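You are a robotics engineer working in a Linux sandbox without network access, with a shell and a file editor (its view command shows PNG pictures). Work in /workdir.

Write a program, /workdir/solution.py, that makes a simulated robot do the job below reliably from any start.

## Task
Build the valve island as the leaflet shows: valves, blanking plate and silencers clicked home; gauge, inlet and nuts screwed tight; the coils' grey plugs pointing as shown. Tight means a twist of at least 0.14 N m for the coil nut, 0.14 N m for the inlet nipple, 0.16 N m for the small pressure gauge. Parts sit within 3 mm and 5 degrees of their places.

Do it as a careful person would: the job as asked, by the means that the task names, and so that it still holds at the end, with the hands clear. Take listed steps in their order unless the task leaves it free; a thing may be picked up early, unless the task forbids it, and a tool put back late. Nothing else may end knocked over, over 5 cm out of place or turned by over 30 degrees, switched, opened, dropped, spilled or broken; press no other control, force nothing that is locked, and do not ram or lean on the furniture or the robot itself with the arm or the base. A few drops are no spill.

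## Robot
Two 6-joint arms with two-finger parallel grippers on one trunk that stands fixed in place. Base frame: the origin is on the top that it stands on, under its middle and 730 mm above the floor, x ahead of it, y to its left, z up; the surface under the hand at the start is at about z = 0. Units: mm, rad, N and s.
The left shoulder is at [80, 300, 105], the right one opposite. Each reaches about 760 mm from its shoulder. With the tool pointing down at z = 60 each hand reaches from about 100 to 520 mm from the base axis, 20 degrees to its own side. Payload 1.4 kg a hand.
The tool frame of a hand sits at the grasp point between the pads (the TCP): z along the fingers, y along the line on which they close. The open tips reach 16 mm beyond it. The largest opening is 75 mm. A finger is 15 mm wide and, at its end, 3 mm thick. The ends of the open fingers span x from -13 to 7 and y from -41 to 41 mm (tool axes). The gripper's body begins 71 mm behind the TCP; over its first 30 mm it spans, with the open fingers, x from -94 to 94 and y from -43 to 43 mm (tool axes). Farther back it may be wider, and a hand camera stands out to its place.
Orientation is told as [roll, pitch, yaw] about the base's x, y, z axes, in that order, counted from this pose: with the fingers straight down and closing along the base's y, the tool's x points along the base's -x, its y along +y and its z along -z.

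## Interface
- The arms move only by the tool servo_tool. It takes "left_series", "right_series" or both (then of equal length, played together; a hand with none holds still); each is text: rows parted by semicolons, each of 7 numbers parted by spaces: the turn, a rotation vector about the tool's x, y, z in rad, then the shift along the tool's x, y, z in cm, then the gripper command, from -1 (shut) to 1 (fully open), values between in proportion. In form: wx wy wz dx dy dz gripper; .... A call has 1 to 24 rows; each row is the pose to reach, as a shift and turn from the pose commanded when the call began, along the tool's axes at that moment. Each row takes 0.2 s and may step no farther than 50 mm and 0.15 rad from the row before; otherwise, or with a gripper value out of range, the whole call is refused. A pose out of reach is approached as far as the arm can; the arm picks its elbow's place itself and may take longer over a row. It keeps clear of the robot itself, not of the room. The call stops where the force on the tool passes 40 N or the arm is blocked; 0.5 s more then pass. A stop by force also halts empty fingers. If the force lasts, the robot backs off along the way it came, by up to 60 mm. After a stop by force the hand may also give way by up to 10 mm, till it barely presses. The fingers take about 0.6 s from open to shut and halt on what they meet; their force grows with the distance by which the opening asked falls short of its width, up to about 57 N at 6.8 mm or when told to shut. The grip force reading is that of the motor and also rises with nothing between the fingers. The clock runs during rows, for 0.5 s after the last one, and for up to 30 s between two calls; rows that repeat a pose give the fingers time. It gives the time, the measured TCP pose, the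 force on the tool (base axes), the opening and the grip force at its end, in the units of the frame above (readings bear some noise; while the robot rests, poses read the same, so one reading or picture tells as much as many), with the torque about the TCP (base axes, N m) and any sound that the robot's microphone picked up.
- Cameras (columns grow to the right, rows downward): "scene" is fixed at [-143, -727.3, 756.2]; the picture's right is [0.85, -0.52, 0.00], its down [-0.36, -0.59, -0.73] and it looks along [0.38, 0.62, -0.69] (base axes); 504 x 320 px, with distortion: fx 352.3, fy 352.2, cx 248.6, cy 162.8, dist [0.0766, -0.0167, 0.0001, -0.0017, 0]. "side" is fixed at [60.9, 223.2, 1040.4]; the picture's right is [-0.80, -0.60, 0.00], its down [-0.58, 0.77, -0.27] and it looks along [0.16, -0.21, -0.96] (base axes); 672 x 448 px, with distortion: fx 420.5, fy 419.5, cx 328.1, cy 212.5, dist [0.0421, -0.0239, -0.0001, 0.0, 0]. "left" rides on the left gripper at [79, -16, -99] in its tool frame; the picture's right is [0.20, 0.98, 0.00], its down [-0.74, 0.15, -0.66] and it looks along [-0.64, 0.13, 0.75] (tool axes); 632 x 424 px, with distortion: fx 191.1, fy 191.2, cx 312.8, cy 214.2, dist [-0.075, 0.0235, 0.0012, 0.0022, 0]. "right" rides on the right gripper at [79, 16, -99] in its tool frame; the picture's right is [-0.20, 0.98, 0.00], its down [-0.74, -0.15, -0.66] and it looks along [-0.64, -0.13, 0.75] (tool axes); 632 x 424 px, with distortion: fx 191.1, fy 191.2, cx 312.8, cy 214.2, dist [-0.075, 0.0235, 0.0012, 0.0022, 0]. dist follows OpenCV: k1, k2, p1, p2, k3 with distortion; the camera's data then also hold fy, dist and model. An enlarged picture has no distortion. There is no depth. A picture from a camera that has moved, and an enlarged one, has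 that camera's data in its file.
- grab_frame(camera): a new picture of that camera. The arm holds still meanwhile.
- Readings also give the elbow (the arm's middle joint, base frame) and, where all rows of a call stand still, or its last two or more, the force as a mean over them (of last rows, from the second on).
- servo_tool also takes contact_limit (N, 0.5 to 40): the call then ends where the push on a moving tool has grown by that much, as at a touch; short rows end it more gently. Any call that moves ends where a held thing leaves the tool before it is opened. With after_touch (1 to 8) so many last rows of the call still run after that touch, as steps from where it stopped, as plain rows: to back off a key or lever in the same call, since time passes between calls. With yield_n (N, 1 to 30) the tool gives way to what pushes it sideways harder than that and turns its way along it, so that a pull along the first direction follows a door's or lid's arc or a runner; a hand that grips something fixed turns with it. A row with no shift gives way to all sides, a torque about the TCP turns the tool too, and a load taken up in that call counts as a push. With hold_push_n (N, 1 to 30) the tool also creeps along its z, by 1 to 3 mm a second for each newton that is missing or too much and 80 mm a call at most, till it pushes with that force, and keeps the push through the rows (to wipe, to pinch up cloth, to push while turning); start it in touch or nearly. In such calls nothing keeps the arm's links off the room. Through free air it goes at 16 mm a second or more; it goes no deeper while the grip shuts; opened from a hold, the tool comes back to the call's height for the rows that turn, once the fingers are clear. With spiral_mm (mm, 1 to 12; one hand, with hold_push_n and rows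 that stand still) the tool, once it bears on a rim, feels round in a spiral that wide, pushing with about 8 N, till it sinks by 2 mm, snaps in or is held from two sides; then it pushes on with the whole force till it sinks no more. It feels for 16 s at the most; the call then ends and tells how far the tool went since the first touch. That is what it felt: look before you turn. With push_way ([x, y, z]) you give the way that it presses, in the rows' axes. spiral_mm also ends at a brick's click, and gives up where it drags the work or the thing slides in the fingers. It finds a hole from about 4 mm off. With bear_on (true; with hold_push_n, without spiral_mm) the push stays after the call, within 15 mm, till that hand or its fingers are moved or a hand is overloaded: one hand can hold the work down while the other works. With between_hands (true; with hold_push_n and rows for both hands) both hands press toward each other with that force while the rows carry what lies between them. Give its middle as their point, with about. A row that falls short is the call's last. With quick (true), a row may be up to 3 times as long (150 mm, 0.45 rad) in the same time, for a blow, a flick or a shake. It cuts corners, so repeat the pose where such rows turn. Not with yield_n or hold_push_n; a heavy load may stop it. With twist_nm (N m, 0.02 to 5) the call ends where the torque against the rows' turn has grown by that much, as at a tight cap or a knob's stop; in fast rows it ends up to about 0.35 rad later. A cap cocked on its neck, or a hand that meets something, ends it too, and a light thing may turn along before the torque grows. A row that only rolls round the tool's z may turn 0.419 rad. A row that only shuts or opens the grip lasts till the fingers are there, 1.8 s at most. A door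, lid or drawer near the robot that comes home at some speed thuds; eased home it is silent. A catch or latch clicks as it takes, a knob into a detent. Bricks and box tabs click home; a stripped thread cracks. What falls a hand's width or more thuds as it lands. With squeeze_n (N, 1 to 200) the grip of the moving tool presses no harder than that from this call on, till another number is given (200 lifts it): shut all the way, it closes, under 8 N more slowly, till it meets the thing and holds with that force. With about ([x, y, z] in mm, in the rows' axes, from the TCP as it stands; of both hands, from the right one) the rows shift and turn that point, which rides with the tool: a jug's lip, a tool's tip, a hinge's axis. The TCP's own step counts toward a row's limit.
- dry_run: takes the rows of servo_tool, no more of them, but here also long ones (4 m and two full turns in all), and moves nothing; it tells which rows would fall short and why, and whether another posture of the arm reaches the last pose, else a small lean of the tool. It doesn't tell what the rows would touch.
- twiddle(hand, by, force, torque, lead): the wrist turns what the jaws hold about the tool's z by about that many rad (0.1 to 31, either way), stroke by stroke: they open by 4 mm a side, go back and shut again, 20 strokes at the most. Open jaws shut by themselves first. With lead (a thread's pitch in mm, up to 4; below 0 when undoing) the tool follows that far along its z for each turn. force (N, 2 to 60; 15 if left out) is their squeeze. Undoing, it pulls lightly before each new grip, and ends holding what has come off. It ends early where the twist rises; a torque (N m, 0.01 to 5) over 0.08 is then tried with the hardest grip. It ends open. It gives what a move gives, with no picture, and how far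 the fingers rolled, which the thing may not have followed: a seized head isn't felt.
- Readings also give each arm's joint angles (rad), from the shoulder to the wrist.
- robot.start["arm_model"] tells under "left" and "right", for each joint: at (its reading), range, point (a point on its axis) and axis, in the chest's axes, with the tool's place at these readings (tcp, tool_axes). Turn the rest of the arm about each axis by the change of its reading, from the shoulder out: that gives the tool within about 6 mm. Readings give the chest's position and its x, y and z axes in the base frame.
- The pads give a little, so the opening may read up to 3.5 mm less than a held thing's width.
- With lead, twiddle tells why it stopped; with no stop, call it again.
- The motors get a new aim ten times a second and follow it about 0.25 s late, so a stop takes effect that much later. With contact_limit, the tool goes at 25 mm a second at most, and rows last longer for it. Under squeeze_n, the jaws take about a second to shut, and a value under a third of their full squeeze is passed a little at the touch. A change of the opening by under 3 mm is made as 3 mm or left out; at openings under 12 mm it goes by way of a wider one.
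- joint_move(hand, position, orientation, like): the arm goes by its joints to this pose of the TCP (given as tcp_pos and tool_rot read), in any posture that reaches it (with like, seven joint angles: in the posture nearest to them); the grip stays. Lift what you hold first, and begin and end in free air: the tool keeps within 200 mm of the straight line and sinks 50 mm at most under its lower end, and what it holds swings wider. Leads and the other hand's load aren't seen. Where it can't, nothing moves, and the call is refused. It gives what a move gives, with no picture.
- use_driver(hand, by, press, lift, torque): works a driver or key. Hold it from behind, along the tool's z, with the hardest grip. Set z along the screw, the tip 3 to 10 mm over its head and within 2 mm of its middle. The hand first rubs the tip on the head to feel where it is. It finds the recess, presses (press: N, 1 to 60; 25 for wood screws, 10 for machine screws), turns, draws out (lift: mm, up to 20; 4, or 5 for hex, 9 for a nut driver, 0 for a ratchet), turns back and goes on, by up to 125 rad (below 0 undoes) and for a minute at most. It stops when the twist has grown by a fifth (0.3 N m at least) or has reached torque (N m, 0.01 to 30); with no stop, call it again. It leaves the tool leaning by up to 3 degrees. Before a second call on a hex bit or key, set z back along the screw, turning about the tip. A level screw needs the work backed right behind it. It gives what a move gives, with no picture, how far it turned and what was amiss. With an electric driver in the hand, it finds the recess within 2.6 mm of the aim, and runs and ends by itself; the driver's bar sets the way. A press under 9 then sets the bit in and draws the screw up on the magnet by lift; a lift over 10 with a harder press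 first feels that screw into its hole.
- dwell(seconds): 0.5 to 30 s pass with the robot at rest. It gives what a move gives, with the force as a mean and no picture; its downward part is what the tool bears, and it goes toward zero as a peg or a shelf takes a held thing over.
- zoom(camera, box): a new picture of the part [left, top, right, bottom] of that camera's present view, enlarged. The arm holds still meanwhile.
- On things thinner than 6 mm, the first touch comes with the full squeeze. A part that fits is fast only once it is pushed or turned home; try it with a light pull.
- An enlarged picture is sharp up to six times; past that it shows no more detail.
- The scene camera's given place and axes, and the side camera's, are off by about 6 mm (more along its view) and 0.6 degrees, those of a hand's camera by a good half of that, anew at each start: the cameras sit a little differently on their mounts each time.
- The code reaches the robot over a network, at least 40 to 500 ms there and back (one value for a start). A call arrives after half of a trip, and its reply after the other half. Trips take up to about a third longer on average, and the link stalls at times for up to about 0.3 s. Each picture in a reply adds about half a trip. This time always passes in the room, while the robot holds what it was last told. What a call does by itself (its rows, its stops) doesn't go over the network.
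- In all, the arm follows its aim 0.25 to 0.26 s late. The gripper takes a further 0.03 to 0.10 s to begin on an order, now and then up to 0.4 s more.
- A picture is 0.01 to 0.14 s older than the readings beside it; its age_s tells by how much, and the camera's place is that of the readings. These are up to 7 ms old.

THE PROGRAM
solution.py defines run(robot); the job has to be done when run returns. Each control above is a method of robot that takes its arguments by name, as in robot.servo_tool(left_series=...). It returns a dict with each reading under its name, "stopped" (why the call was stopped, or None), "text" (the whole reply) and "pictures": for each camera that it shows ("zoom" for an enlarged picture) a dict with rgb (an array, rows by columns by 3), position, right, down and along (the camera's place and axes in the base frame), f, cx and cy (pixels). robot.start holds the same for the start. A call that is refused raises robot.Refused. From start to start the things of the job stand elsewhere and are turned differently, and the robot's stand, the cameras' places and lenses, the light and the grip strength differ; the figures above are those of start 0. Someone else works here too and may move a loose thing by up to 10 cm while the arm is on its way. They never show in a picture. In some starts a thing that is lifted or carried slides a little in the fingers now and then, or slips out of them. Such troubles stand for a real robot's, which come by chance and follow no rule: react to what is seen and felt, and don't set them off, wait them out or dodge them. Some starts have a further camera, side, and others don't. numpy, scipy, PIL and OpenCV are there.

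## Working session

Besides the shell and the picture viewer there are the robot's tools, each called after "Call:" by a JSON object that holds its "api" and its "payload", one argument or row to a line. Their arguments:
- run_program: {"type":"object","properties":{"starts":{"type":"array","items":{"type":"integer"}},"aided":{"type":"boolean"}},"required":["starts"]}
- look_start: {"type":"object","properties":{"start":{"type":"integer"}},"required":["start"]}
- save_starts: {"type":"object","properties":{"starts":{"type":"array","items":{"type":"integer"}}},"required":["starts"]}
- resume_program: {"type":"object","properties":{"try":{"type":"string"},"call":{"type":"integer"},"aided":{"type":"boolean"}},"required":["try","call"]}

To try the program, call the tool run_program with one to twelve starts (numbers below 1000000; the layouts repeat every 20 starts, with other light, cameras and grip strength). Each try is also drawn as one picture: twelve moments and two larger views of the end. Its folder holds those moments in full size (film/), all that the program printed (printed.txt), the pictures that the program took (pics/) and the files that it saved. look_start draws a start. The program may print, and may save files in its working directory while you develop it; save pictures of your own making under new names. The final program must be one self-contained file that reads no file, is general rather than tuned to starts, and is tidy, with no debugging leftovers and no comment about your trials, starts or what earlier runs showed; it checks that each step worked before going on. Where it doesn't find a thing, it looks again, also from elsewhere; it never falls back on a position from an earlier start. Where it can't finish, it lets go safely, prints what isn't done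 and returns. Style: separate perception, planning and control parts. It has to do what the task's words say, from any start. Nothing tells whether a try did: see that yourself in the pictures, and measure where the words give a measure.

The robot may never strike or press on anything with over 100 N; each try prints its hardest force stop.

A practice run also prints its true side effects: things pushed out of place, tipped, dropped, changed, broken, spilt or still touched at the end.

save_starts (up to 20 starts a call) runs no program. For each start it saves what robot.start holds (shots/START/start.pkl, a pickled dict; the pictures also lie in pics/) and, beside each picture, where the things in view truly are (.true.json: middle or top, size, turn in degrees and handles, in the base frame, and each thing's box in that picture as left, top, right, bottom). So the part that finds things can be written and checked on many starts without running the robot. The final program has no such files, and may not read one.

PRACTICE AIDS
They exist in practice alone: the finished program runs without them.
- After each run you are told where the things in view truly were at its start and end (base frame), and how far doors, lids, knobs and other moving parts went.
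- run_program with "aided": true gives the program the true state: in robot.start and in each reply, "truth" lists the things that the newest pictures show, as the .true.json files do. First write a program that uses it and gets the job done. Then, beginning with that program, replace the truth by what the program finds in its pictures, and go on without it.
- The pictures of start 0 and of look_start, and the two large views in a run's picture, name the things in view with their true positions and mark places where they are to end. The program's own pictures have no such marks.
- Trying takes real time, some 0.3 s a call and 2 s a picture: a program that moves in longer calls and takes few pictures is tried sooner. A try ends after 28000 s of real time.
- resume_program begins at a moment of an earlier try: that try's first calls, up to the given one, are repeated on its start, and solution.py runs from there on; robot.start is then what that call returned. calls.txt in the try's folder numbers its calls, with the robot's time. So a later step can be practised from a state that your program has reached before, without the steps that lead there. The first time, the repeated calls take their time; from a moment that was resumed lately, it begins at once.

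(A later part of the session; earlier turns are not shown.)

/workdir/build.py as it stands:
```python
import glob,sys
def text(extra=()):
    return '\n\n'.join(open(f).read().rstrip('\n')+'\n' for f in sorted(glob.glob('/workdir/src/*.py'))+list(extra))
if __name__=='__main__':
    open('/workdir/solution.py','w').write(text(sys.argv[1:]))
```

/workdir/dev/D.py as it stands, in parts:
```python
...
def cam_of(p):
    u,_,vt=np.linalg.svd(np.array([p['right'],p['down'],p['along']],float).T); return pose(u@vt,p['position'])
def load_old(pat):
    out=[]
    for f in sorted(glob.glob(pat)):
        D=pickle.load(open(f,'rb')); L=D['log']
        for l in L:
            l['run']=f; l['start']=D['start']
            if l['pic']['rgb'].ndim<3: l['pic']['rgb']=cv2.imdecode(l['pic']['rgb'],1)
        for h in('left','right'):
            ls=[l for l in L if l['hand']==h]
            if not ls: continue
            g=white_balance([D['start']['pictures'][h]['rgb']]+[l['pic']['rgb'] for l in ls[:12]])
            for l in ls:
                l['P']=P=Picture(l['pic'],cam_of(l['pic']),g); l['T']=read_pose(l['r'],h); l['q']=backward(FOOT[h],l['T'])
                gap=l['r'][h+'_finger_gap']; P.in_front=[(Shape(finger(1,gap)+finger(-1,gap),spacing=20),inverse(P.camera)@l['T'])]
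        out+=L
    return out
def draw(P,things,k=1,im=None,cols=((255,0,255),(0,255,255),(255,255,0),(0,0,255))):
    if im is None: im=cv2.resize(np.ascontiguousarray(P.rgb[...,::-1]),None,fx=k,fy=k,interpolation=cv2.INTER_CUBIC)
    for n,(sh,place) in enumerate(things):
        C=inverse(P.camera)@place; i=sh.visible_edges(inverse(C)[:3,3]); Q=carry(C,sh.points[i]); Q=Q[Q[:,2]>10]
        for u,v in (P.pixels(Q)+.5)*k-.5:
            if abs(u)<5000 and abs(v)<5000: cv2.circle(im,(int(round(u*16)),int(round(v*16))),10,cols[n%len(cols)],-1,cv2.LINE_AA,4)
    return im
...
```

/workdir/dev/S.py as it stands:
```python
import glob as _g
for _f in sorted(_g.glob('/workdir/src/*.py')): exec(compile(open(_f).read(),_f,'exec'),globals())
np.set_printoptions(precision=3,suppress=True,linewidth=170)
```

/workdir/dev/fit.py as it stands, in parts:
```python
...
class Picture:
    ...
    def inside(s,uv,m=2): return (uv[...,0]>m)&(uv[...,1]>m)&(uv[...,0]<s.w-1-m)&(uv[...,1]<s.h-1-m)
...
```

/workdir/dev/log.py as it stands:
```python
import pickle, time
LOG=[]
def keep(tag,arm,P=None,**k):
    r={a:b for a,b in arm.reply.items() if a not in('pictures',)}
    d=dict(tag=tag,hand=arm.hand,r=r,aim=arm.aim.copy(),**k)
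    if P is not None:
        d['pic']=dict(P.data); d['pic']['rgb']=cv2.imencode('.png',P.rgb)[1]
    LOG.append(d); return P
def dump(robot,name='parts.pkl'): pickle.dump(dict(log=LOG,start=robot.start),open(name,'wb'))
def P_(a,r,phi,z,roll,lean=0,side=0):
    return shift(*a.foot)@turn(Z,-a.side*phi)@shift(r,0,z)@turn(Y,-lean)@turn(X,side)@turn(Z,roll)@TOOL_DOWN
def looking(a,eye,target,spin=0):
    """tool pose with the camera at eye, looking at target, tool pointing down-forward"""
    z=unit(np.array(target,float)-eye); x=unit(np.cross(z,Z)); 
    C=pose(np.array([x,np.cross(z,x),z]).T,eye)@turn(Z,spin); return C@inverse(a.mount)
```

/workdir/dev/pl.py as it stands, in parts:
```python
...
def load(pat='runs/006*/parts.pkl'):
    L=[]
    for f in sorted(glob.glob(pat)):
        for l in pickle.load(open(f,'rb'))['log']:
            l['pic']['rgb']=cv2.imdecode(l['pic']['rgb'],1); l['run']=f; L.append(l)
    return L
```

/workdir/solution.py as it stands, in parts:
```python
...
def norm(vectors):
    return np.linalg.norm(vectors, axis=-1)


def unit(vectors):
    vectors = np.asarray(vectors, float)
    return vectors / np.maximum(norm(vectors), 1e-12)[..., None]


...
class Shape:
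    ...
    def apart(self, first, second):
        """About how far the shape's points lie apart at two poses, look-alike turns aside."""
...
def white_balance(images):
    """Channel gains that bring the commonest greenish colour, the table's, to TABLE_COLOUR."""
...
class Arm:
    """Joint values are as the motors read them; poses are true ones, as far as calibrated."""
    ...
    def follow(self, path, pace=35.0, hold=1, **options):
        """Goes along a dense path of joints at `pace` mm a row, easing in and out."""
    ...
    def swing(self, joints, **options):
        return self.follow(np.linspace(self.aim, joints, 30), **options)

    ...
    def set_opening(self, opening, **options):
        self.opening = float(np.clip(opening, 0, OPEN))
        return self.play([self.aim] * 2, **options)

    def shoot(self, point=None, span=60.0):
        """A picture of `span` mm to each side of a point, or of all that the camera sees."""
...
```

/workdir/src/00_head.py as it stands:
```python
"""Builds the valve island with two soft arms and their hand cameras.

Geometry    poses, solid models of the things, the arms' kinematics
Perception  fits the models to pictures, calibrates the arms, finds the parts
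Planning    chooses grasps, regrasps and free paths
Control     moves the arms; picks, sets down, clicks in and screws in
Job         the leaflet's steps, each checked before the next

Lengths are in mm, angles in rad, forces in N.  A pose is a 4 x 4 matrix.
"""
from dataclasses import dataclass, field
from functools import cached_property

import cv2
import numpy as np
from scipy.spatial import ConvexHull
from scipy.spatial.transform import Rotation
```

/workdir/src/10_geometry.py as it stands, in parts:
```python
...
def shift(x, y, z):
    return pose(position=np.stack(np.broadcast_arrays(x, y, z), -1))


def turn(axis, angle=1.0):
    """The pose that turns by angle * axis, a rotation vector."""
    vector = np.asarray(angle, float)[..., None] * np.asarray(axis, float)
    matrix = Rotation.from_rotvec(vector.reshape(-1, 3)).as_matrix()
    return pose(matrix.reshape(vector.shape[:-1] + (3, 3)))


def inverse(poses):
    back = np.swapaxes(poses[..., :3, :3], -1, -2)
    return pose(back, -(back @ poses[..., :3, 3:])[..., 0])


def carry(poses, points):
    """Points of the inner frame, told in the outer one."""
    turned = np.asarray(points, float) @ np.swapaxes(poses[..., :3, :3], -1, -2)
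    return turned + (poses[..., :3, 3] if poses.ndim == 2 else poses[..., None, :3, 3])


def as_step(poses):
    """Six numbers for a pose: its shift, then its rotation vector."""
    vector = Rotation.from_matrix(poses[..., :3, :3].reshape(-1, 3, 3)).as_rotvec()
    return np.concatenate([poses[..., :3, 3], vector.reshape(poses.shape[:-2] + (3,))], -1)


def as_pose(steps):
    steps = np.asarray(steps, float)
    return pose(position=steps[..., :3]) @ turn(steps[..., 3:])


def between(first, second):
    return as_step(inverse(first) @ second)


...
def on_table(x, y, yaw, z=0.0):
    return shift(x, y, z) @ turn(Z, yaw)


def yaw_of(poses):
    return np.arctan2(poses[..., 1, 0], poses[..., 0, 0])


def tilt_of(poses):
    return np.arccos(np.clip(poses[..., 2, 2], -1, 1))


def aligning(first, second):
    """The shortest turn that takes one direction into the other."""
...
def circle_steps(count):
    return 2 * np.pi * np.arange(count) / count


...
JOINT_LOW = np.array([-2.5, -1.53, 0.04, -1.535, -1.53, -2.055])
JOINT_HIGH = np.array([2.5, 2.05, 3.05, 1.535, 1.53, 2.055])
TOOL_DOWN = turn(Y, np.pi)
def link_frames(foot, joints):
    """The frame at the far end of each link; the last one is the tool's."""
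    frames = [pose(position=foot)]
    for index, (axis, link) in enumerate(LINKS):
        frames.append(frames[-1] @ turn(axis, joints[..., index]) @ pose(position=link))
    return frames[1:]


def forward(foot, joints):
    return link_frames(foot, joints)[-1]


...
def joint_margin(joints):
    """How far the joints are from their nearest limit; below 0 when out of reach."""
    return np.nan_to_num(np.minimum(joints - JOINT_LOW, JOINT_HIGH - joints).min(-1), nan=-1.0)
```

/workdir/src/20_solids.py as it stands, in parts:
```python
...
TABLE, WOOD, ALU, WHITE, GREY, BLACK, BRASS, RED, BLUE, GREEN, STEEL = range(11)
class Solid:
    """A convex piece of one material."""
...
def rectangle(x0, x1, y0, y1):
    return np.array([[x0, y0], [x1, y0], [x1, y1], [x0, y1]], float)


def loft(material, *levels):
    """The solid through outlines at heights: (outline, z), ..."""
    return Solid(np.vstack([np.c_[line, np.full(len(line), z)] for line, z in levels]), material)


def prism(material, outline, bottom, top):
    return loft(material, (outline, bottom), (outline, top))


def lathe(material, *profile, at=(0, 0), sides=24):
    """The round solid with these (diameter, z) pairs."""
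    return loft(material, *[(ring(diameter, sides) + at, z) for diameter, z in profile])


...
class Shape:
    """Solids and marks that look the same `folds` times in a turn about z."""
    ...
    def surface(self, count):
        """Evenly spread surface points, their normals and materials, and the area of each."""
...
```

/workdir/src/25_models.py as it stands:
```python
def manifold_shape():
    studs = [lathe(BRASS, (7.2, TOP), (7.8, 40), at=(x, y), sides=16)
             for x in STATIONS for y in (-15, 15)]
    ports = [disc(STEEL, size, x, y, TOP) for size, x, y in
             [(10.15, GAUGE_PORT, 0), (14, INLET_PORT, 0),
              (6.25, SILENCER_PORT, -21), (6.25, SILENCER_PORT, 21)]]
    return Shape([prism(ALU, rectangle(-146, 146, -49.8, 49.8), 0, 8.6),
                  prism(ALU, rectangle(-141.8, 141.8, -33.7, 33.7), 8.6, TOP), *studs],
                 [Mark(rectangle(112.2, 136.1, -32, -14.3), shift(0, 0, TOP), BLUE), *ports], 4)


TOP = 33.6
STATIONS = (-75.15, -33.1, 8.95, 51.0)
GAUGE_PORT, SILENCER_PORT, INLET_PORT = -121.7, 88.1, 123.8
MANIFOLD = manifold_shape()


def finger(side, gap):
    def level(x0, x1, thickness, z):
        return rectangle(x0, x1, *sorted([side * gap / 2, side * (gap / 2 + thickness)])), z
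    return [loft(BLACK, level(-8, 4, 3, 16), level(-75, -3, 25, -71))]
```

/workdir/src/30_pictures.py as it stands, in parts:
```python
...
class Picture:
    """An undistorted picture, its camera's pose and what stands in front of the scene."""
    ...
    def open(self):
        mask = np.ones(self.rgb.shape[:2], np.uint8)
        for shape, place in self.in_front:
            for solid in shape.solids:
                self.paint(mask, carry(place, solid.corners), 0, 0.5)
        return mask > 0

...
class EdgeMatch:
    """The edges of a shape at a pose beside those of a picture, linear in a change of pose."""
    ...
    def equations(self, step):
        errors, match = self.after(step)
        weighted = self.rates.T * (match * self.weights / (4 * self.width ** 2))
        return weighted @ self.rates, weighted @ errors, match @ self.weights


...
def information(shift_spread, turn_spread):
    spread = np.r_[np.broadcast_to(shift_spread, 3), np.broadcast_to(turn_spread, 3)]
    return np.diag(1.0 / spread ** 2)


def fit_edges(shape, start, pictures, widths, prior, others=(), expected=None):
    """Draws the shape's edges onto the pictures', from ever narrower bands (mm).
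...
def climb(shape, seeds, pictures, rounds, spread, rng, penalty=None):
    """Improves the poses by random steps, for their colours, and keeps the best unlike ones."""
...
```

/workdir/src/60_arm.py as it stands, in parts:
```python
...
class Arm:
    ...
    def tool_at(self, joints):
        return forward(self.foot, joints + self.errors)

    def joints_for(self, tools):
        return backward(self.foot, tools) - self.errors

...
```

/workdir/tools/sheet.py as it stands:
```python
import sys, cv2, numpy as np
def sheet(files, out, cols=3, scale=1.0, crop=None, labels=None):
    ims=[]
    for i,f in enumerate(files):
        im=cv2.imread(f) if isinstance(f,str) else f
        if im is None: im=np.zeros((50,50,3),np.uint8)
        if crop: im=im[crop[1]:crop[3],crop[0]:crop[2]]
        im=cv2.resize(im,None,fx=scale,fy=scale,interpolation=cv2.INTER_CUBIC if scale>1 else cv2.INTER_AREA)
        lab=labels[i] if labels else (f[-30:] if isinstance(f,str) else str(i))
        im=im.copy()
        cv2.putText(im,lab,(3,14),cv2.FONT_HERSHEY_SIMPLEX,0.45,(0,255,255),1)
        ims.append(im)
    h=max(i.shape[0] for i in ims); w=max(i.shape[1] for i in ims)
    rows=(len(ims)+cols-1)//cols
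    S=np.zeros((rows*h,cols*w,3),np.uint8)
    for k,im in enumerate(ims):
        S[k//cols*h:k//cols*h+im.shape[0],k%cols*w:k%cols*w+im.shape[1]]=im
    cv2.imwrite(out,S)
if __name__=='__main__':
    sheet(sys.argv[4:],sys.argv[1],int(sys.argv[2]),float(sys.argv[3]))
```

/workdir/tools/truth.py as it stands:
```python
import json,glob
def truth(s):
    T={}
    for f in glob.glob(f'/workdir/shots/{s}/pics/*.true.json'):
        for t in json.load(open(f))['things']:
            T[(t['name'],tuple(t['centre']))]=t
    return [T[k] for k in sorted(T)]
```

View /workdir/v/a.png

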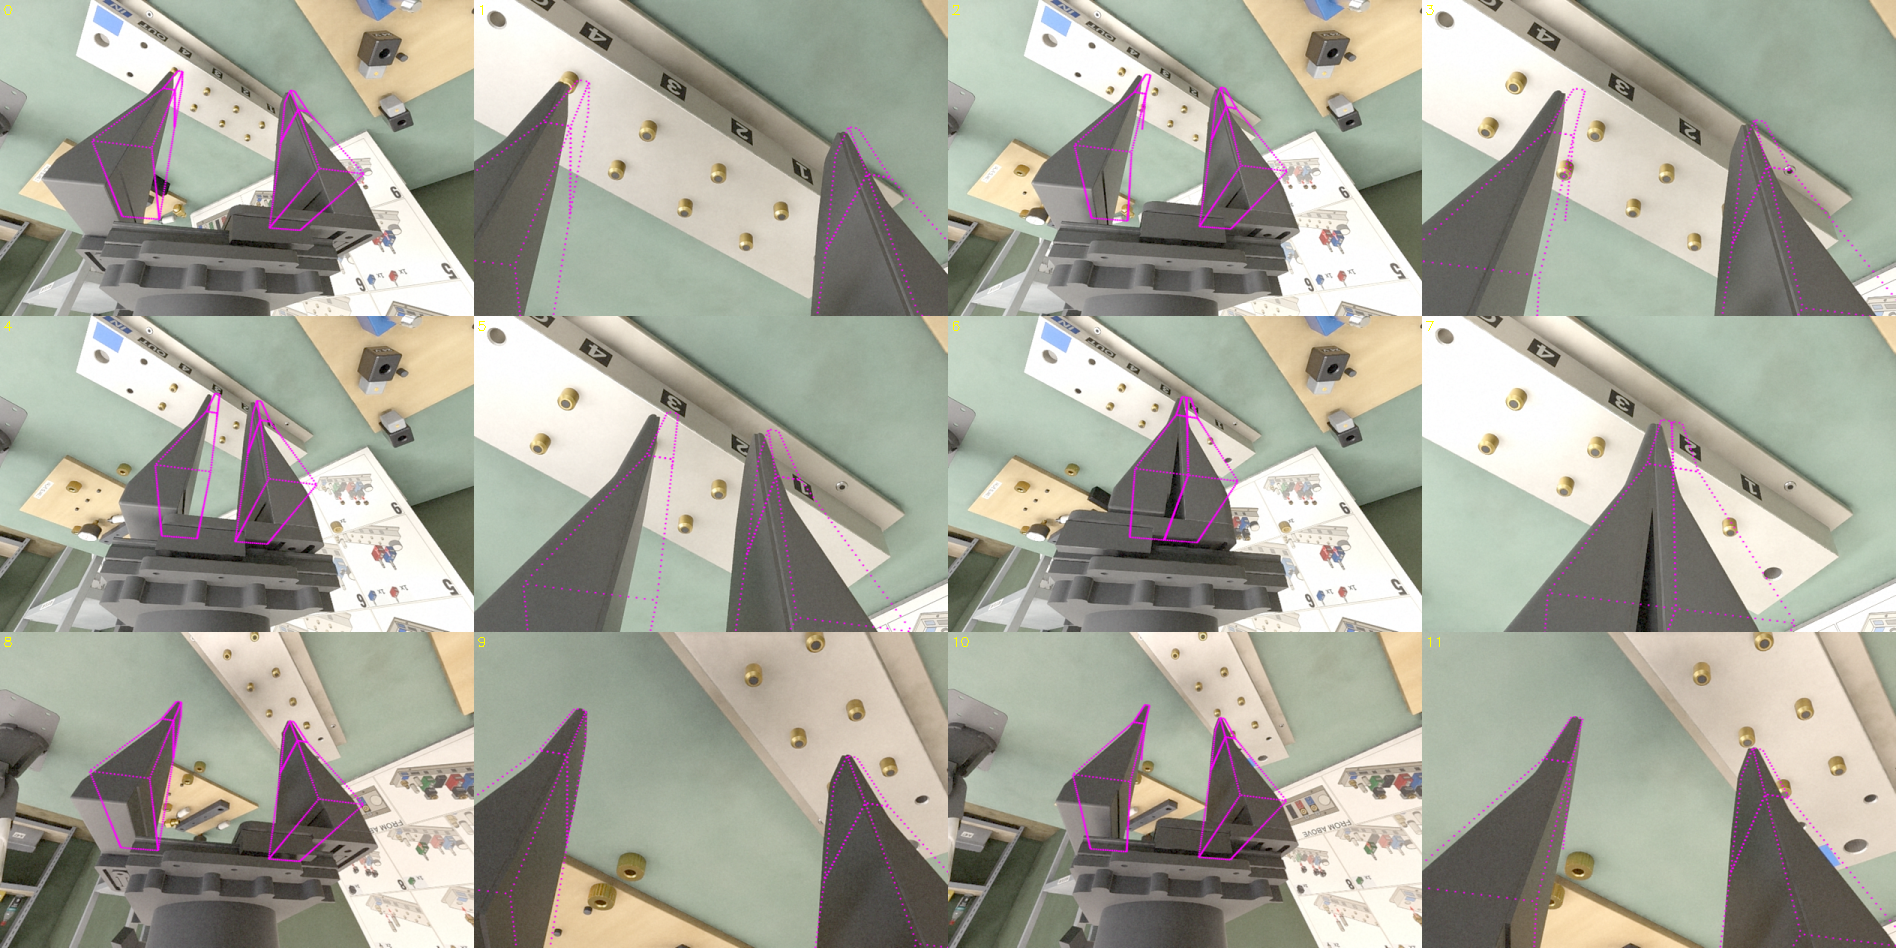

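```bash
cd /workdir; cat > dev/m_fin.py <<'E'
import sys; sys.path[:0]=['dev']
from D import *
L=[l for l in load_old('runs/006_start*/parts.pkl') if l['tag']=='fingers' and l['P'].focal>400]
par=dict(zt=16,a0=-6,b0=4,t0=2.6,z1=-6,a1=-26,b1=5,t1=6,z3=-48,a3=-70,b3=6,t3=23,i0=0.2,i1=0.2,i3=1)
def fing(p,gap,counts=None):
    S=[]
    for s in(-1,1):
        lv=lambda k,z:(rectangle(p['a%d'%k],p['b%d'%k],*sorted([s*(gap/2+p['i%d'%k]),s*(gap/2+p['t%d'%k])])),z)
        S+=[loft(BLACK,lv(0,p['zt']),lv(1,p['z1'])),loft(BLACK,lv(1,p['z1']),lv(3,p['z3']))]
    sh=Shape(S,spacing=1,counts=counts); sh.rounded[:]=True; return sh
groups={}
for l in L: l['P'].in_front=[]; l['gap']=l['r'][l['hand']+'_finger_gap']; groups.setdefault((l['run'],l['hand']),[]).append(l)
E_=[l for l in pickle.load(open('runs/010_start54/parts.pkl','rb'))['log'] if l['tag']=='tips']; gx=pickle.load(open('/tmp/gx.pkl','rb'))
for i,l in enumerate(E_):
    l['pic']['rgb']=cv2.imdecode(l['pic']['rgb'],1); l['P']=Picture(l['pic'],cam_of(l['pic'])@inverse(as_pose(gx)),np.ones(3)); l['T']=l['other']; groups.setdefault(('ext',i//2),[]).append(l)
X_={}
for k,g in groups.items():
    best=[]
    for dx in(-4,0,4):
      for dy in(-4,0,4):
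        f=fit_edges(fing(par,g[0]['gap']),g[0]['T']@shift(dx,dy,0),[g[0]['P']],(3,1.5,.6),information(5,.02)); best.append(f)
    f=max(best,key=lambda f:f.share); X_[k]=inverse(g[0]['T'])@f.place
names=[k for k in par if k not in('zt','z3','i0','b0')]; n=len(names); prior=information(4,.01)
for w in(1.5,1,.7,.5,.4,.3,.3,.25):
    terms={}
    for k,g in groups.items():
        terms[k]=[]
        for l in g:
            sh=fing(par,l['gap']); t=EdgeMatch(sh,l['T']@X_[k],l['P'],w,[])
            dP=np.array([(fing({**par,a:par[a]+1e-3},l['gap'],sh.counts).points-sh.points)/1e-3 for a in names])
            t.rates=np.c_[t.rates,np.einsum('knj,nj->nk',dP[:,t.shown],t.pull)]; terms[k].append(t)
    d={k:np.zeros(6) for k in groups}; x=np.zeros(n)
    for _ in range(5):
        Hs=np.eye(n)/4; bs=-x/4; keep={}; sc=[]
        for k in groups:
            eq=[t.equations(np.r_[d[k],x]) for t in terms[k]]; H=sum(e[0] for e in eq); b=sum(e[1] for e in eq); sc.append(sum(e[2] for e in eq)/sum(t.length for t in terms[k]))
            pr=prior if k[0]!='ext' else information(10,.03)
            b[:6]-=pr@(d[k]+as_step(X_[k])); A=np.linalg.inv(H[:6,:6]+pr); Hs+=H[6:,6:]-H[6:,:6]@A@H[:6,6:]; bs+=b[6:]-H[6:,:6]@A@b[:6]; keep[k]=(A,H[:6,6:],b[:6])
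        dx=np.linalg.solve(Hs,bs); x+=dx
        for k in groups: d[k]+=keep[k][0]@(keep[k][2]-keep[k][1]@dx)
    for k in groups: X_[k]=X_[k]@as_pose(d[k])
    for a,v in zip(names,x): par[a]+=v
print(np.round(sc,2),{k:round(float(v),2) for k,v in par.items()})
for k in groups: print(k,as_step(X_[k]))
ims=[]
for k in list(groups)[:3]+list(groups)[6:9]:
    l=groups[k][1]; P=l['P']; P.rgb=(255*(P.rgb/255)**.55).astype(np.uint8); ims.append(draw(P,[(fing(par,l['gap']),l['T']@X_[k])]))
sheet(ims,'v/a.png',3,1)
E
python dev/m_fin.py
```

```text
[0.61 0.6  0.62 0.57 0.63 0.59 0.56 0.47 0.63 0.45 0.45] {'zt': 16.0, 'a0': -7.75, 'b0': 4.0, 't0': 3.42, 'z1': -4.73, 'a1': -24.8, 'b1': 3.83, 't1': 5.44, 'z3': -48.0, 'a3': -66.81, 'b3': 4.3, 't3': 22.82, 'i0': 0.2, 'i1': 0.35, 'i3': 3.38}
('runs/006_start26/parts.pkl', 'left') [ 0.654 -4.683 -3.831 -0.006 -0.005  0.004]
('runs/006_start26/parts.pkl', 'right') [-2.23  -5.261  1.93  -0.001 -0.005 -0.002]
('runs/006_start27/parts.pkl', 'left') [-2.149 -0.227  3.359 -0.    -0.001 -0.001]
('runs/006_start27/parts.pkl', 'right') [-3.473  0.395  2.659 -0.006 -0.004 -0.004]
('runs/006_start35/parts.pkl', 'left') [ 1.117  0.623 -1.787 -0.002 -0.005  0.003]
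('runs/006_start35/parts.pkl', 'right') [ 3.875  0.356 -4.002  0.003  0.002 -0.006]
('ext', 0) [-3.613 10.166 -4.508 -0.014  0.002  0.026]
('ext', 1) [-1.716  1.912 -2.609 -0.037  0.016 -0.024]
('ext', 2) [-18.227   2.988   4.344  -0.003  -0.042   0.017]
('ext', 3) [ 0.716 -2.458 -2.098 -0.03   0.013  0.062]
('ext', 4) [ 4.04  -0.567 -3.885 -0.004  0.064  0.031]
```

View /workdir/v/a.png

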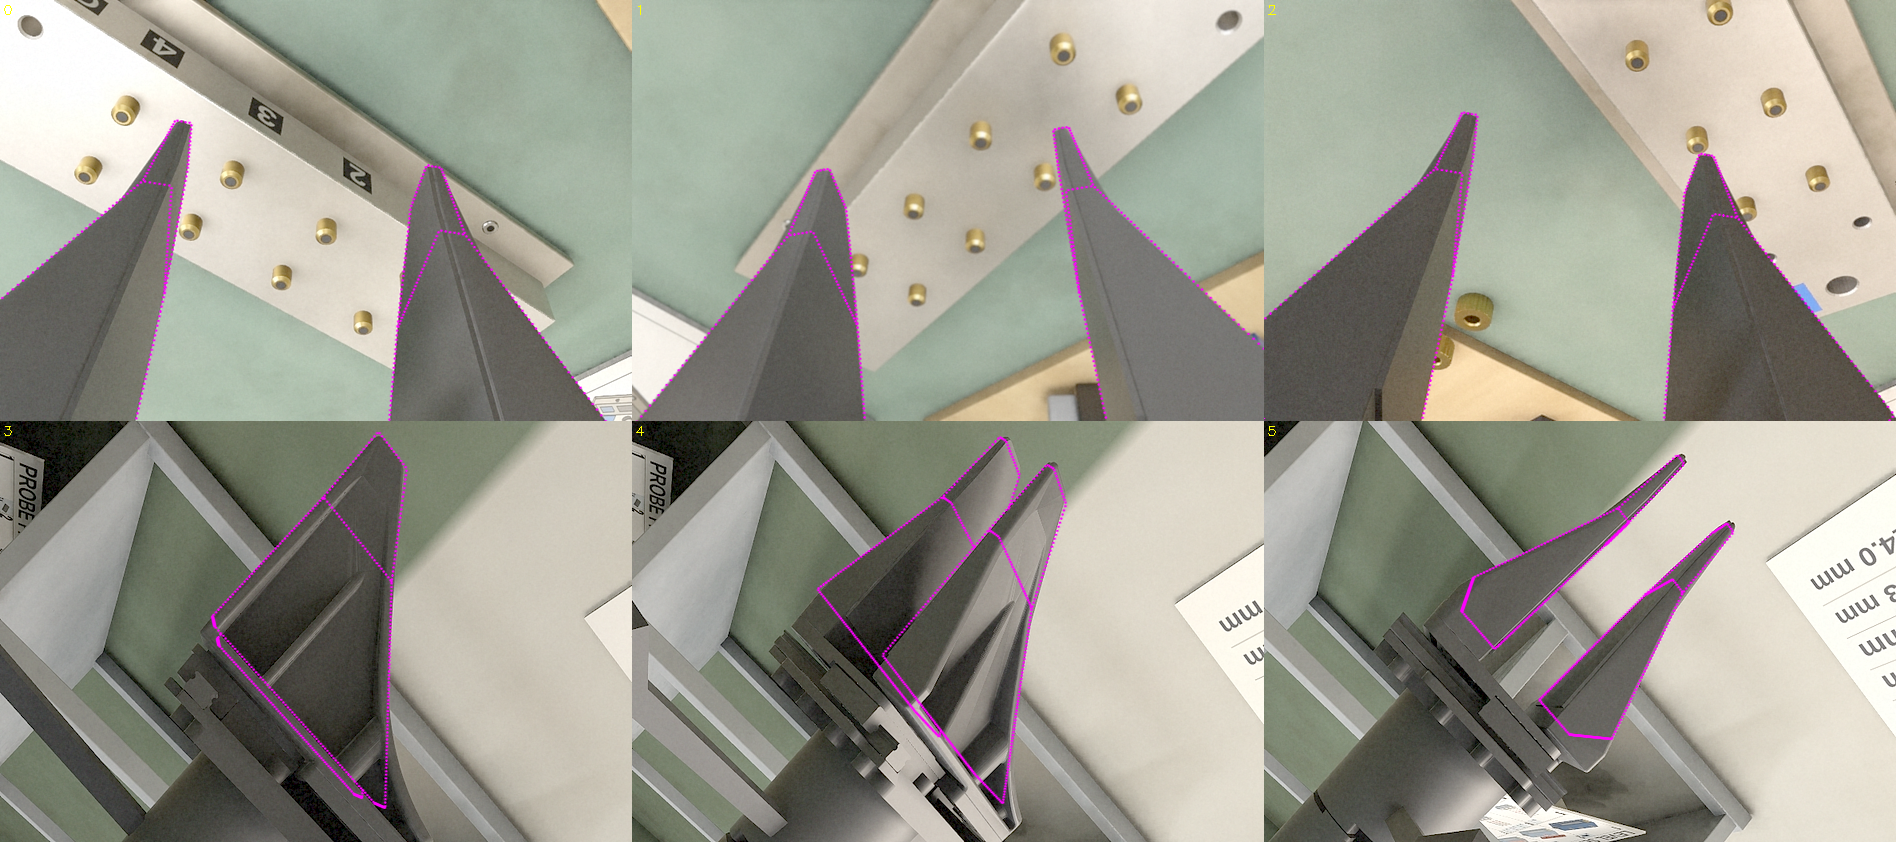

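```bash
cd /workdir; python - <<'E'
s=open('src/25_models.py').read()
s=s[:s.index('def finger(')]
s+='''def finger_solids(gap):
    def level(side, back, front, inner, outer, z):
        return rectangle(back, front, *sorted(side * (gap / 2 + np.array([inner, outer])))), z
    levels = [(-7.7, 4, 0.2, 3.4, 16), (-24.8, 3.9, 0.35, 5.4, -4.7), (-66.8, 4.3, 3.4, 22.8, -48)]
    return [loft(BLACK, level(side, *levels[k]), level(side, *levels[k + 1]))
            for side in (-1, 1) for k in (0, 1)]


def finger_outline(gap):
    """The fingers as their camera sees them: by their outline alone."""
    shape = Shape(finger_solids(gap), spacing=1.0)
    shape.rounded[:] = True
    return shape


def hand_shape(gap, side):
    """Fingers, their roots, the rails, the motor, and the camera on its stalk."""
    def root(sign):
        span = sorted(sign * (gap / 2 + np.array([0, 24])))
        return loft(BLACK, (rectangle(-60, 4, *(span - sign * np.array([0, 0]))), -48),
                    (rectangle(-95, 4, *span), -47), (rectangle(-95, 4, *span), -63))
    lens = np.array([80, -16 * side, -103])
    cube = [lens + 19 * np.array(way) for way in (*np.eye(3), *-np.eye(3))]
    cube += [lens + [0, y, 0] + 16 * way for y in (-12, 12) for way in (X, -X, Z, -Z)]
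    stalk = [end + 5 * way for end in (lens, [-20, 0, -112]) for way in (Y, -Y, Z, -Z)]
    return Shape([*finger_solids(gap), root(-1), root(1),
                  prism(BLACK, rectangle(-94, 4, -43, 43), -82, -62),
                  lathe(BLACK, (60, -190), (60, -82), at=(-44, 0), sides=8),
                  Solid(cube, BLACK), Solid(stalk, BLACK)], spacing=9.0)
'''
s=s.replace("""        return loft(BLACK, (rectangle(-60, 4, *(span - sign * np.array([0, 0]))), -48),
                    (rectangle(-95, 4, *span), -47), (rectangle(-95, 4, *span), -63))""","""        return prism(BLACK, rectangle(-95, 4, *span), -63, -46)""")
open('src/25_models.py','w').write(s)
s=open('dev/D.py').read()
s=s.replace("Shape(finger(1,gap)+finger(-1,gap),spacing=20)","Shape(finger_solids(gap),spacing=20)")
open('dev/D.py','w').write(s)
E
cat > src/35_calibration.py <<'E'
# ======================================================================================
# Perception: calibration of the arms and their cameras
# ======================================================================================

def find_mount(pictures, given_mount):
    """Where the camera sits on the hand, from pictures of the fingers: (picture, gap), ..."""
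    prior, tool = information(4.0, 0.006), inverse(given_mount)
    views = [(finger_outline(gap), Picture(picture.data, np.eye(4), picture.gains))
             for picture, gap in pictures]
    starts = [tool @ shift(x, y, z) for x, z in ((0, 0), (3, 3), (-3, -3), (4, -4), (-4, 4))
              for y in (-4, 0, 4)]
    fit = max((fit_edges(views[0][0], start, [views[0][1]], (3, 1.5, 0.7, 0.3), prior, expected=tool)
               for start in starts), key=lambda fit: fit.share)
    for shape, picture in views[1:]:
        fit = fit_edges(shape, fit.place, [picture], (1, 0.5, 0.3), fit.information)
    return inverse(fit.place) if fit.share > 0.35 else given_mount


@dataclass
class Sighting:
    arm: object
    joints: np.ndarray
    thing: object
    seen: np.ndarray                  # the thing's pose in the camera's frame
    weight: np.ndarray                # turns an error of that pose into standard deviations


class Calibration:
    """Finds the joints' zero errors that let all sightings of things on the table agree."""

    PLAY = np.array([3, 1.5, 1.5, 2, 3, 3]) * 1e-3

    def __init__(self, arms):
        self.arms, self.sightings = arms, []
        self.mounts = [arm.mount for arm in arms]

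    def add(self, picture, thing, fit):
        arm = picture.arm
        seen = inverse(picture.camera) @ fit.place
        wobble = between(arm.tool_at(picture.joints) @ arm.mount @ seen,
                         arm.tool_at(picture.joints + np.diag(self.PLAY)) @ arm.mount @ seen)
        spread = (4 * np.linalg.inv(fit.information) + wobble.T @ wobble
                  + np.linalg.inv(information(0.3, 0.001)))
        weight = np.linalg.inv(np.linalg.cholesky(spread))
        self.sightings.append(Sighting(arm, picture.joints, thing, seen, weight))

    def solve(self):
        """Updates the arms and the things; returns how well each sighting fits, from 0 to 1."""
        things = list(dict.fromkeys(sighting.thing for sighting in self.sightings))
        arm_of = np.array([self.arms.index(sighting.arm) for sighting in self.sightings])
        thing_of = np.array([things.index(sighting.thing) for sighting in self.sightings])
        joints, seen, weights = (np.array([getattr(sighting, name) for sighting in self.sightings])
                                 for name in ("joints", "seen", "weight"))
        feet, mounts = np.array([arm.foot for arm in self.arms]), np.array(self.mounts)
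        firmness = np.r_[np.tile(1 / np.repeat([0.04, 0.5, 0.004], [6, 3, 3]), 2),
                         np.zeros(3 * len(things))]

        def unpack(values):
            own, places = values[:24].reshape(2, 12), values[24:].reshape(-1, 3)
            return own[:, :6], inverse(inverse(mounts) @ as_pose(own[:, 6:])), on_table(*places.T)

        def errors(values):
            zeros, cameras, places = unpack(values)
            found = forward(feet[arm_of], joints + zeros[arm_of]) @ cameras[arm_of] @ seen
            return (weights @ between(found, places[thing_of])[..., None])[..., 0]

        values = np.concatenate(
            [np.r_[arm.errors, between(inverse(mount), inverse(arm.mount))]
             for arm, mount in zip(self.arms, mounts)]
            + [[*thing.place[:2, 3], yaw_of(thing.place)] for thing in things])
        for scale in (1e3, 100, 30, 15, 15, 15):
            now = errors(values)
            trust = 1 / (1 + (now ** 2).sum(1) / scale)
            rates = np.array([(errors(values + 1e-5 * change) - now).ravel() / 1e-5
                              for change in np.eye(len(values))])
            trusted = rates * np.repeat(trust, 6)
            values = values - np.linalg.solve(trusted @ rates.T + np.diag(firmness ** 2),
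                                              trusted @ now.ravel() + firmness ** 2 * values)
        zeros, cameras, places = unpack(values)
        for arm, zero, camera in zip(self.arms, zeros, cameras):
            arm.errors, arm.mount = zero, camera
        for thing, place in zip(things, places):
            thing.place = place
        return trust
E
cat > src/50_space.py <<'E'
# ======================================================================================
# Planning: free space, paths and viewpoints
# ======================================================================================

class Relief:
    """The heights of what stands on the table, for asking how clear of it points are."""

    CELL, CORNER, SIZE = 1.5, np.array([-150.0, -780.0]), (620, 1040)
    RADII = (0, 1.5, 3, 4.5, 7.5, 12, 21, 45)

    def __init__(self, things):
        heights = np.zeros(self.SIZE, np.float32)
        for shape, place in things:
            for solid in shape.solids:
                self.raise_to(heights, solid, place)
        self.layers = [heights]
        for inner, outer in zip(self.RADII, self.RADII[1:]):
            width = 2 * round((outer - inner) / self.CELL) + 1
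            brush = cv2.getStructuringElement(cv2.MORPH_ELLIPSE, (width, width))
            self.layers.append(cv2.dilate(self.layers[-1], brush))
        self.layers = np.array(self.layers).reshape(len(self.RADII), -1)

    def cells(self, points):
        return np.rint((points[..., :2] - self.CORNER) / self.CELL).astype(np.int32).clip(
            0, np.array(self.SIZE) - 1)

    def raise_to(self, heights, solid, place):
        cells = self.cells(carry(place, solid.corners))
        (x0, y0), (x1, y1) = cells.min(0), cells.max(0) + 1
        grid = np.moveaxis(np.mgrid[x0:x1, y0:y1], 0, -1) * self.CELL + self.CORNER
        top, bottom = np.full(grid.shape[:2], np.inf), np.full(grid.shape[:2], -np.inf)
        for *normal, offset in solid.planes @ inverse(place):
            level = (0.5 * np.hypot(*normal[:2]) - offset - grid @ normal[:2]) / (normal[2] or 1e-9)
            top, bottom = (np.minimum(top, level), bottom) if normal[2] >= 0 else (top, np.maximum(bottom, level))
        patch = heights[x0:x1, y0:y1]
        patch[:] = np.where(top >= bottom, np.maximum(patch, top), patch)

    def height(self, points, layer=0):
        cells = self.cells(points)
        return self.layers[layer][cells[..., 0] * self.SIZE[1] + cells[..., 1]]

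    def clearance(self, points):
        """The least clearance within each set of points, up to 21 mm; below 0 when inside."""
        cells = self.cells(points)
        index = cells[..., 0] * self.SIZE[1] + cells[..., 1]
        over = [(points[..., 2] - layer[index]).min(-1) for layer in self.layers[:-1]]
        sideways = [np.maximum(gap, radius) for gap, radius in zip(over[1:], self.RADII)]
        return np.min([over[0], *sideways], 0).clip(None, self.RADII[-2])


@cache
def hand_points(gap, side):
    """Points on the fingers' ends, and on the rest of the hand."""
    shape = hand_shape(gap, side)
    ends = Shape(finger_solids(gap), spacing=4.0).points
    rest = np.r_[shape.points, shape.corners, shape.surface(120)[0]]
    return np.r_[ends, shape.corners][np.r_[ends, shape.corners][:, 2] > -14], rest[rest[:, 2] <= -14]


def limb_points(foot, joints):
    """The middles of the wrist's motors and points along the forearm and the upper arm."""
    frames = link_frames(foot, joints)
    shoulder, elbow, wrist, knuckle = (frame[..., :3, 3] for frame in frames[:4])
    return np.stack([knuckle, knuckle - 60 * frames[3][..., :3, 0], wrist, elbow,
                     (wrist + elbow) / 2, (shoulder + elbow) / 2], -2)


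def room_for(arm, joints, gap, relief, load=None):
    """The clearance of the fingers' ends, and of the rest of the arm with the load's points."""
    ends, rest = hand_points(int(np.ceil(gap)), arm.side)
    true = joints + arm.errors
    tools, limbs = forward(arm.foot, true), limb_points(arm.foot, true)
    limb_room = (limbs[..., 2] - 40 - relief.height(limbs, -1)).min(-1)
    rest = rest if load is None else np.r_[rest, load]
    return (relief.clearance(carry(tools, ends)),
            np.minimum(relief.clearance(carry(tools, rest)), limb_room))


def folded(heading):
    """A posture with the hand high and near the arm's foot."""
    return np.array([heading, -0.3, 1.6, 1.45, 0.0, 0.0])


def plan_path(arm, goal, relief, load=None):
    """Joints from the arm's aim to the goal, by way of higher postures where needed."""
    def detour(joints, kind, size):
        if kind == "raise":
            return joints + size * np.array([0, -0.55, -0.15, 0, 0, 0])
        return joints + size * (folded(joints[0]) - joints) * [1, 1, 1, 1, 1, 0]

    def room(path):
        return np.minimum(*room_for(arm, path, arm.gap, relief, load))

    start, best = arm.aim, (-np.inf, None)
    at_start, at_goal = room(np.array([start, goal]))
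    ways = [("raise", 0), ("raise", 0.25), ("raise", 0.5), ("fold", 0.5), ("raise", 1), ("fold", 1)]
    for first, second in sorted(np.ndindex(len(ways), len(ways)), key=sum):
        corners = np.array([start, detour(start, *ways[first]), detour(goal, *ways[second]), goal])
        corners[1:3] = corners[1:3].clip(JOINT_LOW + 0.03, JOINT_HIGH - 0.03)
        path = np.concatenate([np.linspace(a, b, 2 + int(np.abs(b - a).max() / 0.04))
                               for a, b in zip(corners, corners[1:])])
        travelled = np.r_[0, np.cumsum(np.abs(np.diff(path, axis=0)) @ [400, 400, 400, 240, 170, 100])]
        needed = np.minimum.reduce([np.full(len(path), 20.0), at_start - 1 + travelled / 10,
                                    at_goal - 1 + (travelled[-1] - travelled) / 10])
        spare = (room(path) - needed).min()
        if spare > best[0]:
            best = spare, path
        if spare >= 0:
            break
    return best[1] if best[0] > -8 else None


def viewpoints(arm, target, distance, relief, slants=(0.3, 0.6, 0.9), load=None):
    """Clear postures whose camera sees the target past the fingers, and the lines of sight."""
    sights = np.array([turn(Z, bearing)[:3, :3] @ [np.sin(slant), 0, np.cos(slant)]
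                       for slant in slants for bearing in circle_steps(12)])
    looking = np.array([aligning(Z, -sight) for sight in sights])
    looking[:, :3, 3] = target + distance * sights
    cameras = (looking[:, None, None] @ turn(Z, circle_steps(16))[:, None]
               @ turn(X, [-0.2, -0.55]))
    joints = arm.joints_for(cameras.reshape(-1, 4, 4) @ inverse(arm.mount))
    sights = np.repeat(sights, 32, 0)
    fine = joint_margin(joints) > 0.1
    joints, sights = joints[fine], sights[fine]
    fine = tilt_of(arm.tool_at(joints) @ TOOL_DOWN) < 1.15
    joints, sights = joints[fine], sights[fine]
    fine = np.minimum(*room_for(arm, joints, arm.gap, relief, load)) >= 20
    return joints[fine], sights[fine]
E
sed -i 's/from functools import cached_property/from functools import cache, cached_property/' src/00_head.py
cat > /tmp/a.py <<'E'
import sys; sys.path[:0]=['dev']
from D import *
L=load_old('runs/009_start4*/parts.pkl'); rng=np.random.default_rng(0)
RIM=Shape([prism(ALU,rectangle(-146,146,-50,50),0,9),prism(ALU,rectangle(-142,142,-34,34),9,TOP),prism(TABLE,rectangle(-166,166,-70,70),-1,0)],folds=2,spacing=50)
t=time.time(); RIM.looks; print(time.time()-t)
ims=[]
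for l in [l for i,l in enumerate(L) if i%12==4]:
    P=l['P']; t=time.time()
    seeds=on_table(*np.array(np.meshgrid(np.arange(170,431,30),np.arange(-190,131,30),np.arange(10)*np.pi/10)).reshape(3,-1))
    pen=lambda T: 100*((T[:,2,3]/15)**2+(tilt_of(T)/.06)**2)
    T,sc=climb(RIM,seeds,[P],[(80,2,1),(20,24,1),(6,60,.5),(4,100,.25)],(10,.06),rng,pen)
    F=[fit_edges(MANIFOLD,a@turn(Z,b),[P],(10,6,3,1.5,.7),information(30,.1)) for a in T for b in(0,np.pi)]
    f=max(F,key=lambda f:f.matched-.35*f.length); m=[t for t in truth(int(l['run'][14:16])%20) if 'manif' in t['name']][0]
    print(sc.round(),np.round([f.share for f in F],2),(f.place[:3,3]-[*m['centre'][:2],0]).round(),round((np.degrees(yaw_of(f.place))-m['yaw']+180)%360-180),round(time.time()-t,1))
    ims.append(draw(P,[(MANIFOLD,f.place)]))
sheet(ims,'v/a.png',5,.6)
E
python /tmp/a.py
```

```text
0.13119125366210938
[3316. 3199. 2843. 2747.] [0.75 0.84 0.56 0.57 0.37 0.37 0.41 0.47] [-11.  -5.   4.] 0 0.3
[29236. 26306. 24693. 24585.] [0.78 0.63 0.55 0.5  0.52 0.51 0.78 0.63] [  9. -21.   0.] 2 0.3
[3457. 2582. 2203. 2164.] [0.29 0.26 0.48 0.49 0.39 0.42 0.42 0.42] [-117.  -79.   -0.] 82 0.2
[11529.  9736.  9647.  9291.] [0.47 0.44 0.7  0.77 0.7  0.78 0.67 0.75] [-5. 21.  2.] 1 0.3
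[3291. 3011. 2551. 2387.] [0.74 0.79 0.72 0.46 0.36 0.34 0.28 0.27] [ -3. -10.   9.] 0 0.2
[31509. 28485. 26845. 26029.] [0.63 0.86 0.67 0.86 0.59 0.86 0.67 0.6 ] [ 16. -27.   1.] -2 0.3
[6406. 5536. 5375. 4987.] [0.67 0.82 0.48 0.82 0.48 0.45 0.78 0.7 ] [ -4. -24.   8.] -2 0.2
[8107. 7596. 6805. 6561.] [0.61 0.58 0.6  0.46 0.81 0.86 0.71 0.76] [ 15. -27. -14.] 1 0.3
[19334. 17550. 16218. 15858.] [0.84 0.66 0.84 0.66 0.48 0.62 0.84 0.66] [ -2. -15.  11.] -2 0.3
[7996. 7504. 7484. 7237.] [0.4  0.56 0.5  0.34 0.35 0.31 0.35 0.46] [-1. -9. -6.] 173 0.3
[18843. 18176. 17229. 16765.] [0.5  0.86 0.59 0.86 0.6  0.86 0.62 0.54] [-9. 11.  1.] 3 0.3
[15777. 14878. 13070. 12826.] [0.56 0.52 0.67 0.83 0.23 0.21 0.56 0.52] [1. 7. 7.] -3 0.3
[10056.  9153.  8463.  8420.] [0.65 0.77 0.75 0.63 0.48 0.77 0.36 0.33] [  1. -25.   8.] -2 0.3
[15905. 15559. 15437. 15273.] [0.48 0.48 0.5  0.77 0.52 0.6  0.44 0.4 ] [-2. -9. -7.] -2 0.3
[19257. 18280. 17267. 16991.] [0.69 0.81 0.81 0.58 0.7  0.59 0.5  0.48] [ 4. 36. -7.] 1 0.3
[6794. 6029. 5833. 5444.] [0.86 0.77 0.85 0.86 0.86 0.89 0.78 0.9 ] [-5.  8. -2.] 1 0.3
[6137. 5869. 5730. 5562.] [0.78 0.69 0.5  0.5  0.3  0.28 0.75 0.69] [2. 4. 7.] 2 0.3
[11525. 10749.  9736.  9158.] [0.75 0.66 0.75 0.65 0.48 0.5  0.52 0.47] [  1. -27.  -5.] -2 0.3
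```

```bash
cd /workdir; cat > dev/e2.py <<'E'
@dataclass(eq=False)
class Thing:
    shape: Shape
    place: np.ndarray
RIM=Shape([prism(ALU,rectangle(-146,146,-50,50),0,9),prism(ALU,rectangle(-142,142,-34,34),9,TOP),prism(TABLE,rectangle(-166,166,-70,70),-1,0)],folds=2,spacing=50)
rng=np.random.default_rng(0)
def find_manifold(P,near=None):
    if near is None:
        seeds=on_table(*np.array(np.meshgrid(np.arange(170,431,30),np.arange(-190,131,30),np.arange(10)*np.pi/10)).reshape(3,-1))
    else: seeds=near@as_pose(rng.normal(size=(100,6))*[15,15,5,.02,.02,.05])
    pen=lambda T: 100*((T[:,2,3]/15)**2+(tilt_of(T)/.06)**2)
    T,sc=climb(RIM,seeds,[P],[(80,2,1),(20,24,1),(6,60,.5),(4,100,.25)],(10,.06),rng,pen)
    F=[fit_edges(MANIFOLD,a@turn(Z,b)@shift(d,0,0),[P],(10,6,3,1.5,.7),information(30,.1)) for a in T for b in((0,np.pi) if near is None else (0,)) for d in(0,)]
    if near is not None: F+=[fit_edges(MANIFOLD,near,[P],w,information(30,.1)) for w in((10,6,3,1.5,.7,.4),(3,1.5,.7,.4))]
    f=max(F,key=lambda f:f.matched-.35*f.length)
    return fit_edges(MANIFOLD,f.place,[P],(.7,.4),information(30,.1))
def snap(a,point=None,span=60):
    P=a.shoot(point,span); P.in_front=[(hand_shape(a.gap,a.side),inverse(a.mount))]; P.in_front[0][0].solids=P.in_front[0][0].solids[:-2]; return P
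def spread_out(J,n,first):
    ch=[int(np.argmin(norm(J-first)))]; d=norm((J-J[ch[0]])*[2,2,2,1.5,1.5,1])
    while len(ch)<n: ch.append(int(d.argmax())); d=np.minimum(d,norm((J-J[ch[-1]])*[2,2,2,1.5,1.5,1]))
    return ch
def tour(J,idx,start):
    idx=list(idx); out=[]
    while idx:
        k=min(idx,key=lambda i:norm(J[i]-start)); idx.remove(k); out.append(k); start=J[k]
    return out
def run(robot):
    arms=[Arm(robot,'left'),Arm(robot,'right')]
    man=Thing(MANIFOLD,None); I=np.eye(4)
    unknown=[(Shape([prism(BLACK,rectangle(100,800,-800,800),0,85),prism(BLACK,rectangle(405,800,-350,350),0,280),lathe(BLACK,(100,0),(100,900))],spacing=500),I)]
    def relief(a):
        o=arms[1-arms.index(a)]; return Relief(unknown+[(Shape([prism(BLACK,rectangle(-60,300,-90,90),0,600)],spacing=500),shift(*o.foot)@turn(Z,o.aim[0]))])
    def go(a,q,R):
        p=plan_path(a,q,R)
        if p is None: print('no path'); return False
        a.follow(p,hold=2); return True
    park=lambda a: folded(a.side*.5)
    try:
        for a in arms: a.swing(park(a),hold=2)
        pics={}
        for a in arms:
            a.swing(folded(-a.side*.2),hold=2); fp=[]
            for g in(20,75):
                a.set_opening(g); fp.insert(0,(keep('fingers',a,a.shoot(carry(a.tool,[0,0,-8]),42)),a.gap))
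            a.mount=find_mount(fp,a.given_mount); print(a.hand,'mount',between(inverse(a.given_mount),inverse(a.mount)).round(3))
            a.swing(a.joints_for(P_(a,215,.95,200,0)),hold=2); pics[a]=keep('over',a,snap(a)); a.swing(park(a))
            a.gains=pics[a].gains=white_balance([a.lens['rgb'],pics[a].rgb,fp[0][0].rgb])
        cal=Calibration(arms)
        fits={a:find_manifold(pics[a]) for a in arms}; print([round(f.share,2) for f in fits.values()],[f.place[:3,3].round() for f in fits.values()])
        man.place=max(fits.values(),key=lambda f:f.share).place
        for a in arms:
            if fits[a].share>.65 and MANIFOLD.apart(fits[a].place,man.place)<90: cal.add(pics[a],man,fits[a])
        cal.solve()
        for a in arms:
            R=relief(a); J=[];TG=[]
            for x in(-60,60):
              for d in(200,270):
                tg=carry(man.place,[x,0,TOP]); j,s=viewpoints(a,tg,d,R,(.2,.5,.8)); J+=list(j); TG+=[tg]*len(j)
            J=np.array(J); print(len(J))
            for k in tour(J,spread_out(J,10,a.aim),a.aim):
                if not go(a,J[k],R): continue
                P=keep('cal',a,snap(a,TG[k],90)); f=find_manifold(P,man.place); d=between(man.place,f.place)
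                if f.share>.6: cal.add(P,man,f); tr=cal.solve()
                print('  %.2f'%f.share,d[:3].round(1),d[3:].round(3),round(tr[-1],2))
            go(a,park(a),R)
        print(tr.round(2)); print([a.errors.round(3) for a in arms],man.place[:3,3],np.degrees(yaw_of(man.place)))
        for a in arms:
            print(between(inverse(cal.mounts[arms.index(a)]),inverse(a.mount)).round(3))
            R=relief(a); J=[];TG=[]
            for x in(230,430):
              for y in((30,170,310,450) if a.side>0 else(-100,-240,-380,-520)):
                tg=np.array([x,y,10.]); j,s=viewpoints(a,tg,270,R,(.25,.5,.75))
                if not len(j): print('no view',tg); continue
                b=(len(J)*1.1)%np.pi; u=np.array([np.cos(b),np.sin(b),0])
                for sg in(1,-1):
                    k=np.argmin(norm(s-unit(Z+.55*sg*u))+.05*np.abs(j[:,5])); J.append(j[k]); TG.append(tg)
            J=np.array(J)
            for k in tour(J,range(len(J)),a.aim):
                if go(a,J[k],R): keep('survey',a,snap(a,TG[k],125))
            if a.side>0:
              for x,y in((-120,0),(0,0),(110,0)):
                tg=carry(man.place,[x,y,TOP]); j,s=viewpoints(a,tg,200,R,(.9,1.0))
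                if len(j) and go(a,j[rng.integers(len(j))],R): keep('detail',a,snap(a,tg,35))
            go(a,park(a),R)
        LOG.append(dict(tag='result',errors=[a.errors for a in arms],mounts=[a.mount for a in arms],fmounts=cal.mounts,man=man.place))
    finally: dump(robot)
E
cat >> dev/e2.py <<'E'
E
python build.py dev/log.py dev/e2.py; python -c "
import solution as s,numpy as np,time
t=time.time(); print([p.shape for p in s.hand_points(75,1)],time.time()-t)
print(s.forward(np.zeros(3),s.folded(0)).round(2))
t=time.time(); R=s.Relief([(s.MANIFOLD,s.on_table(300,0,.3))]); print(time.time()-t,R.clearance(np.array([[[300,0,40.]],[[300,70,5]],[[300,40,36]]])))"
```

```text
[(194, 3), (757, 3)] 0.005490303039550781
[[ -0.92   0.     0.38 213.03]
 [  0.     1.     0.     0.  ]
 [ -0.38   0.    -0.92 241.7 ]
 [  0.     0.     0.     1.  ]]
0.037148475646972656 [6.40000153 5.         4.5       ]
```

```bash
cd /workdir; cat >> dev/log.py <<'E'
import builtins as _b
def print(*a,**k):
    with open('log.txt','a') as f: _b.print(*a,**k,file=f)
np.set_printoptions(precision=3,suppress=True,linewidth=170)
E
python build.py dev/log.py dev/e2.py
```

```text
(no output)
```

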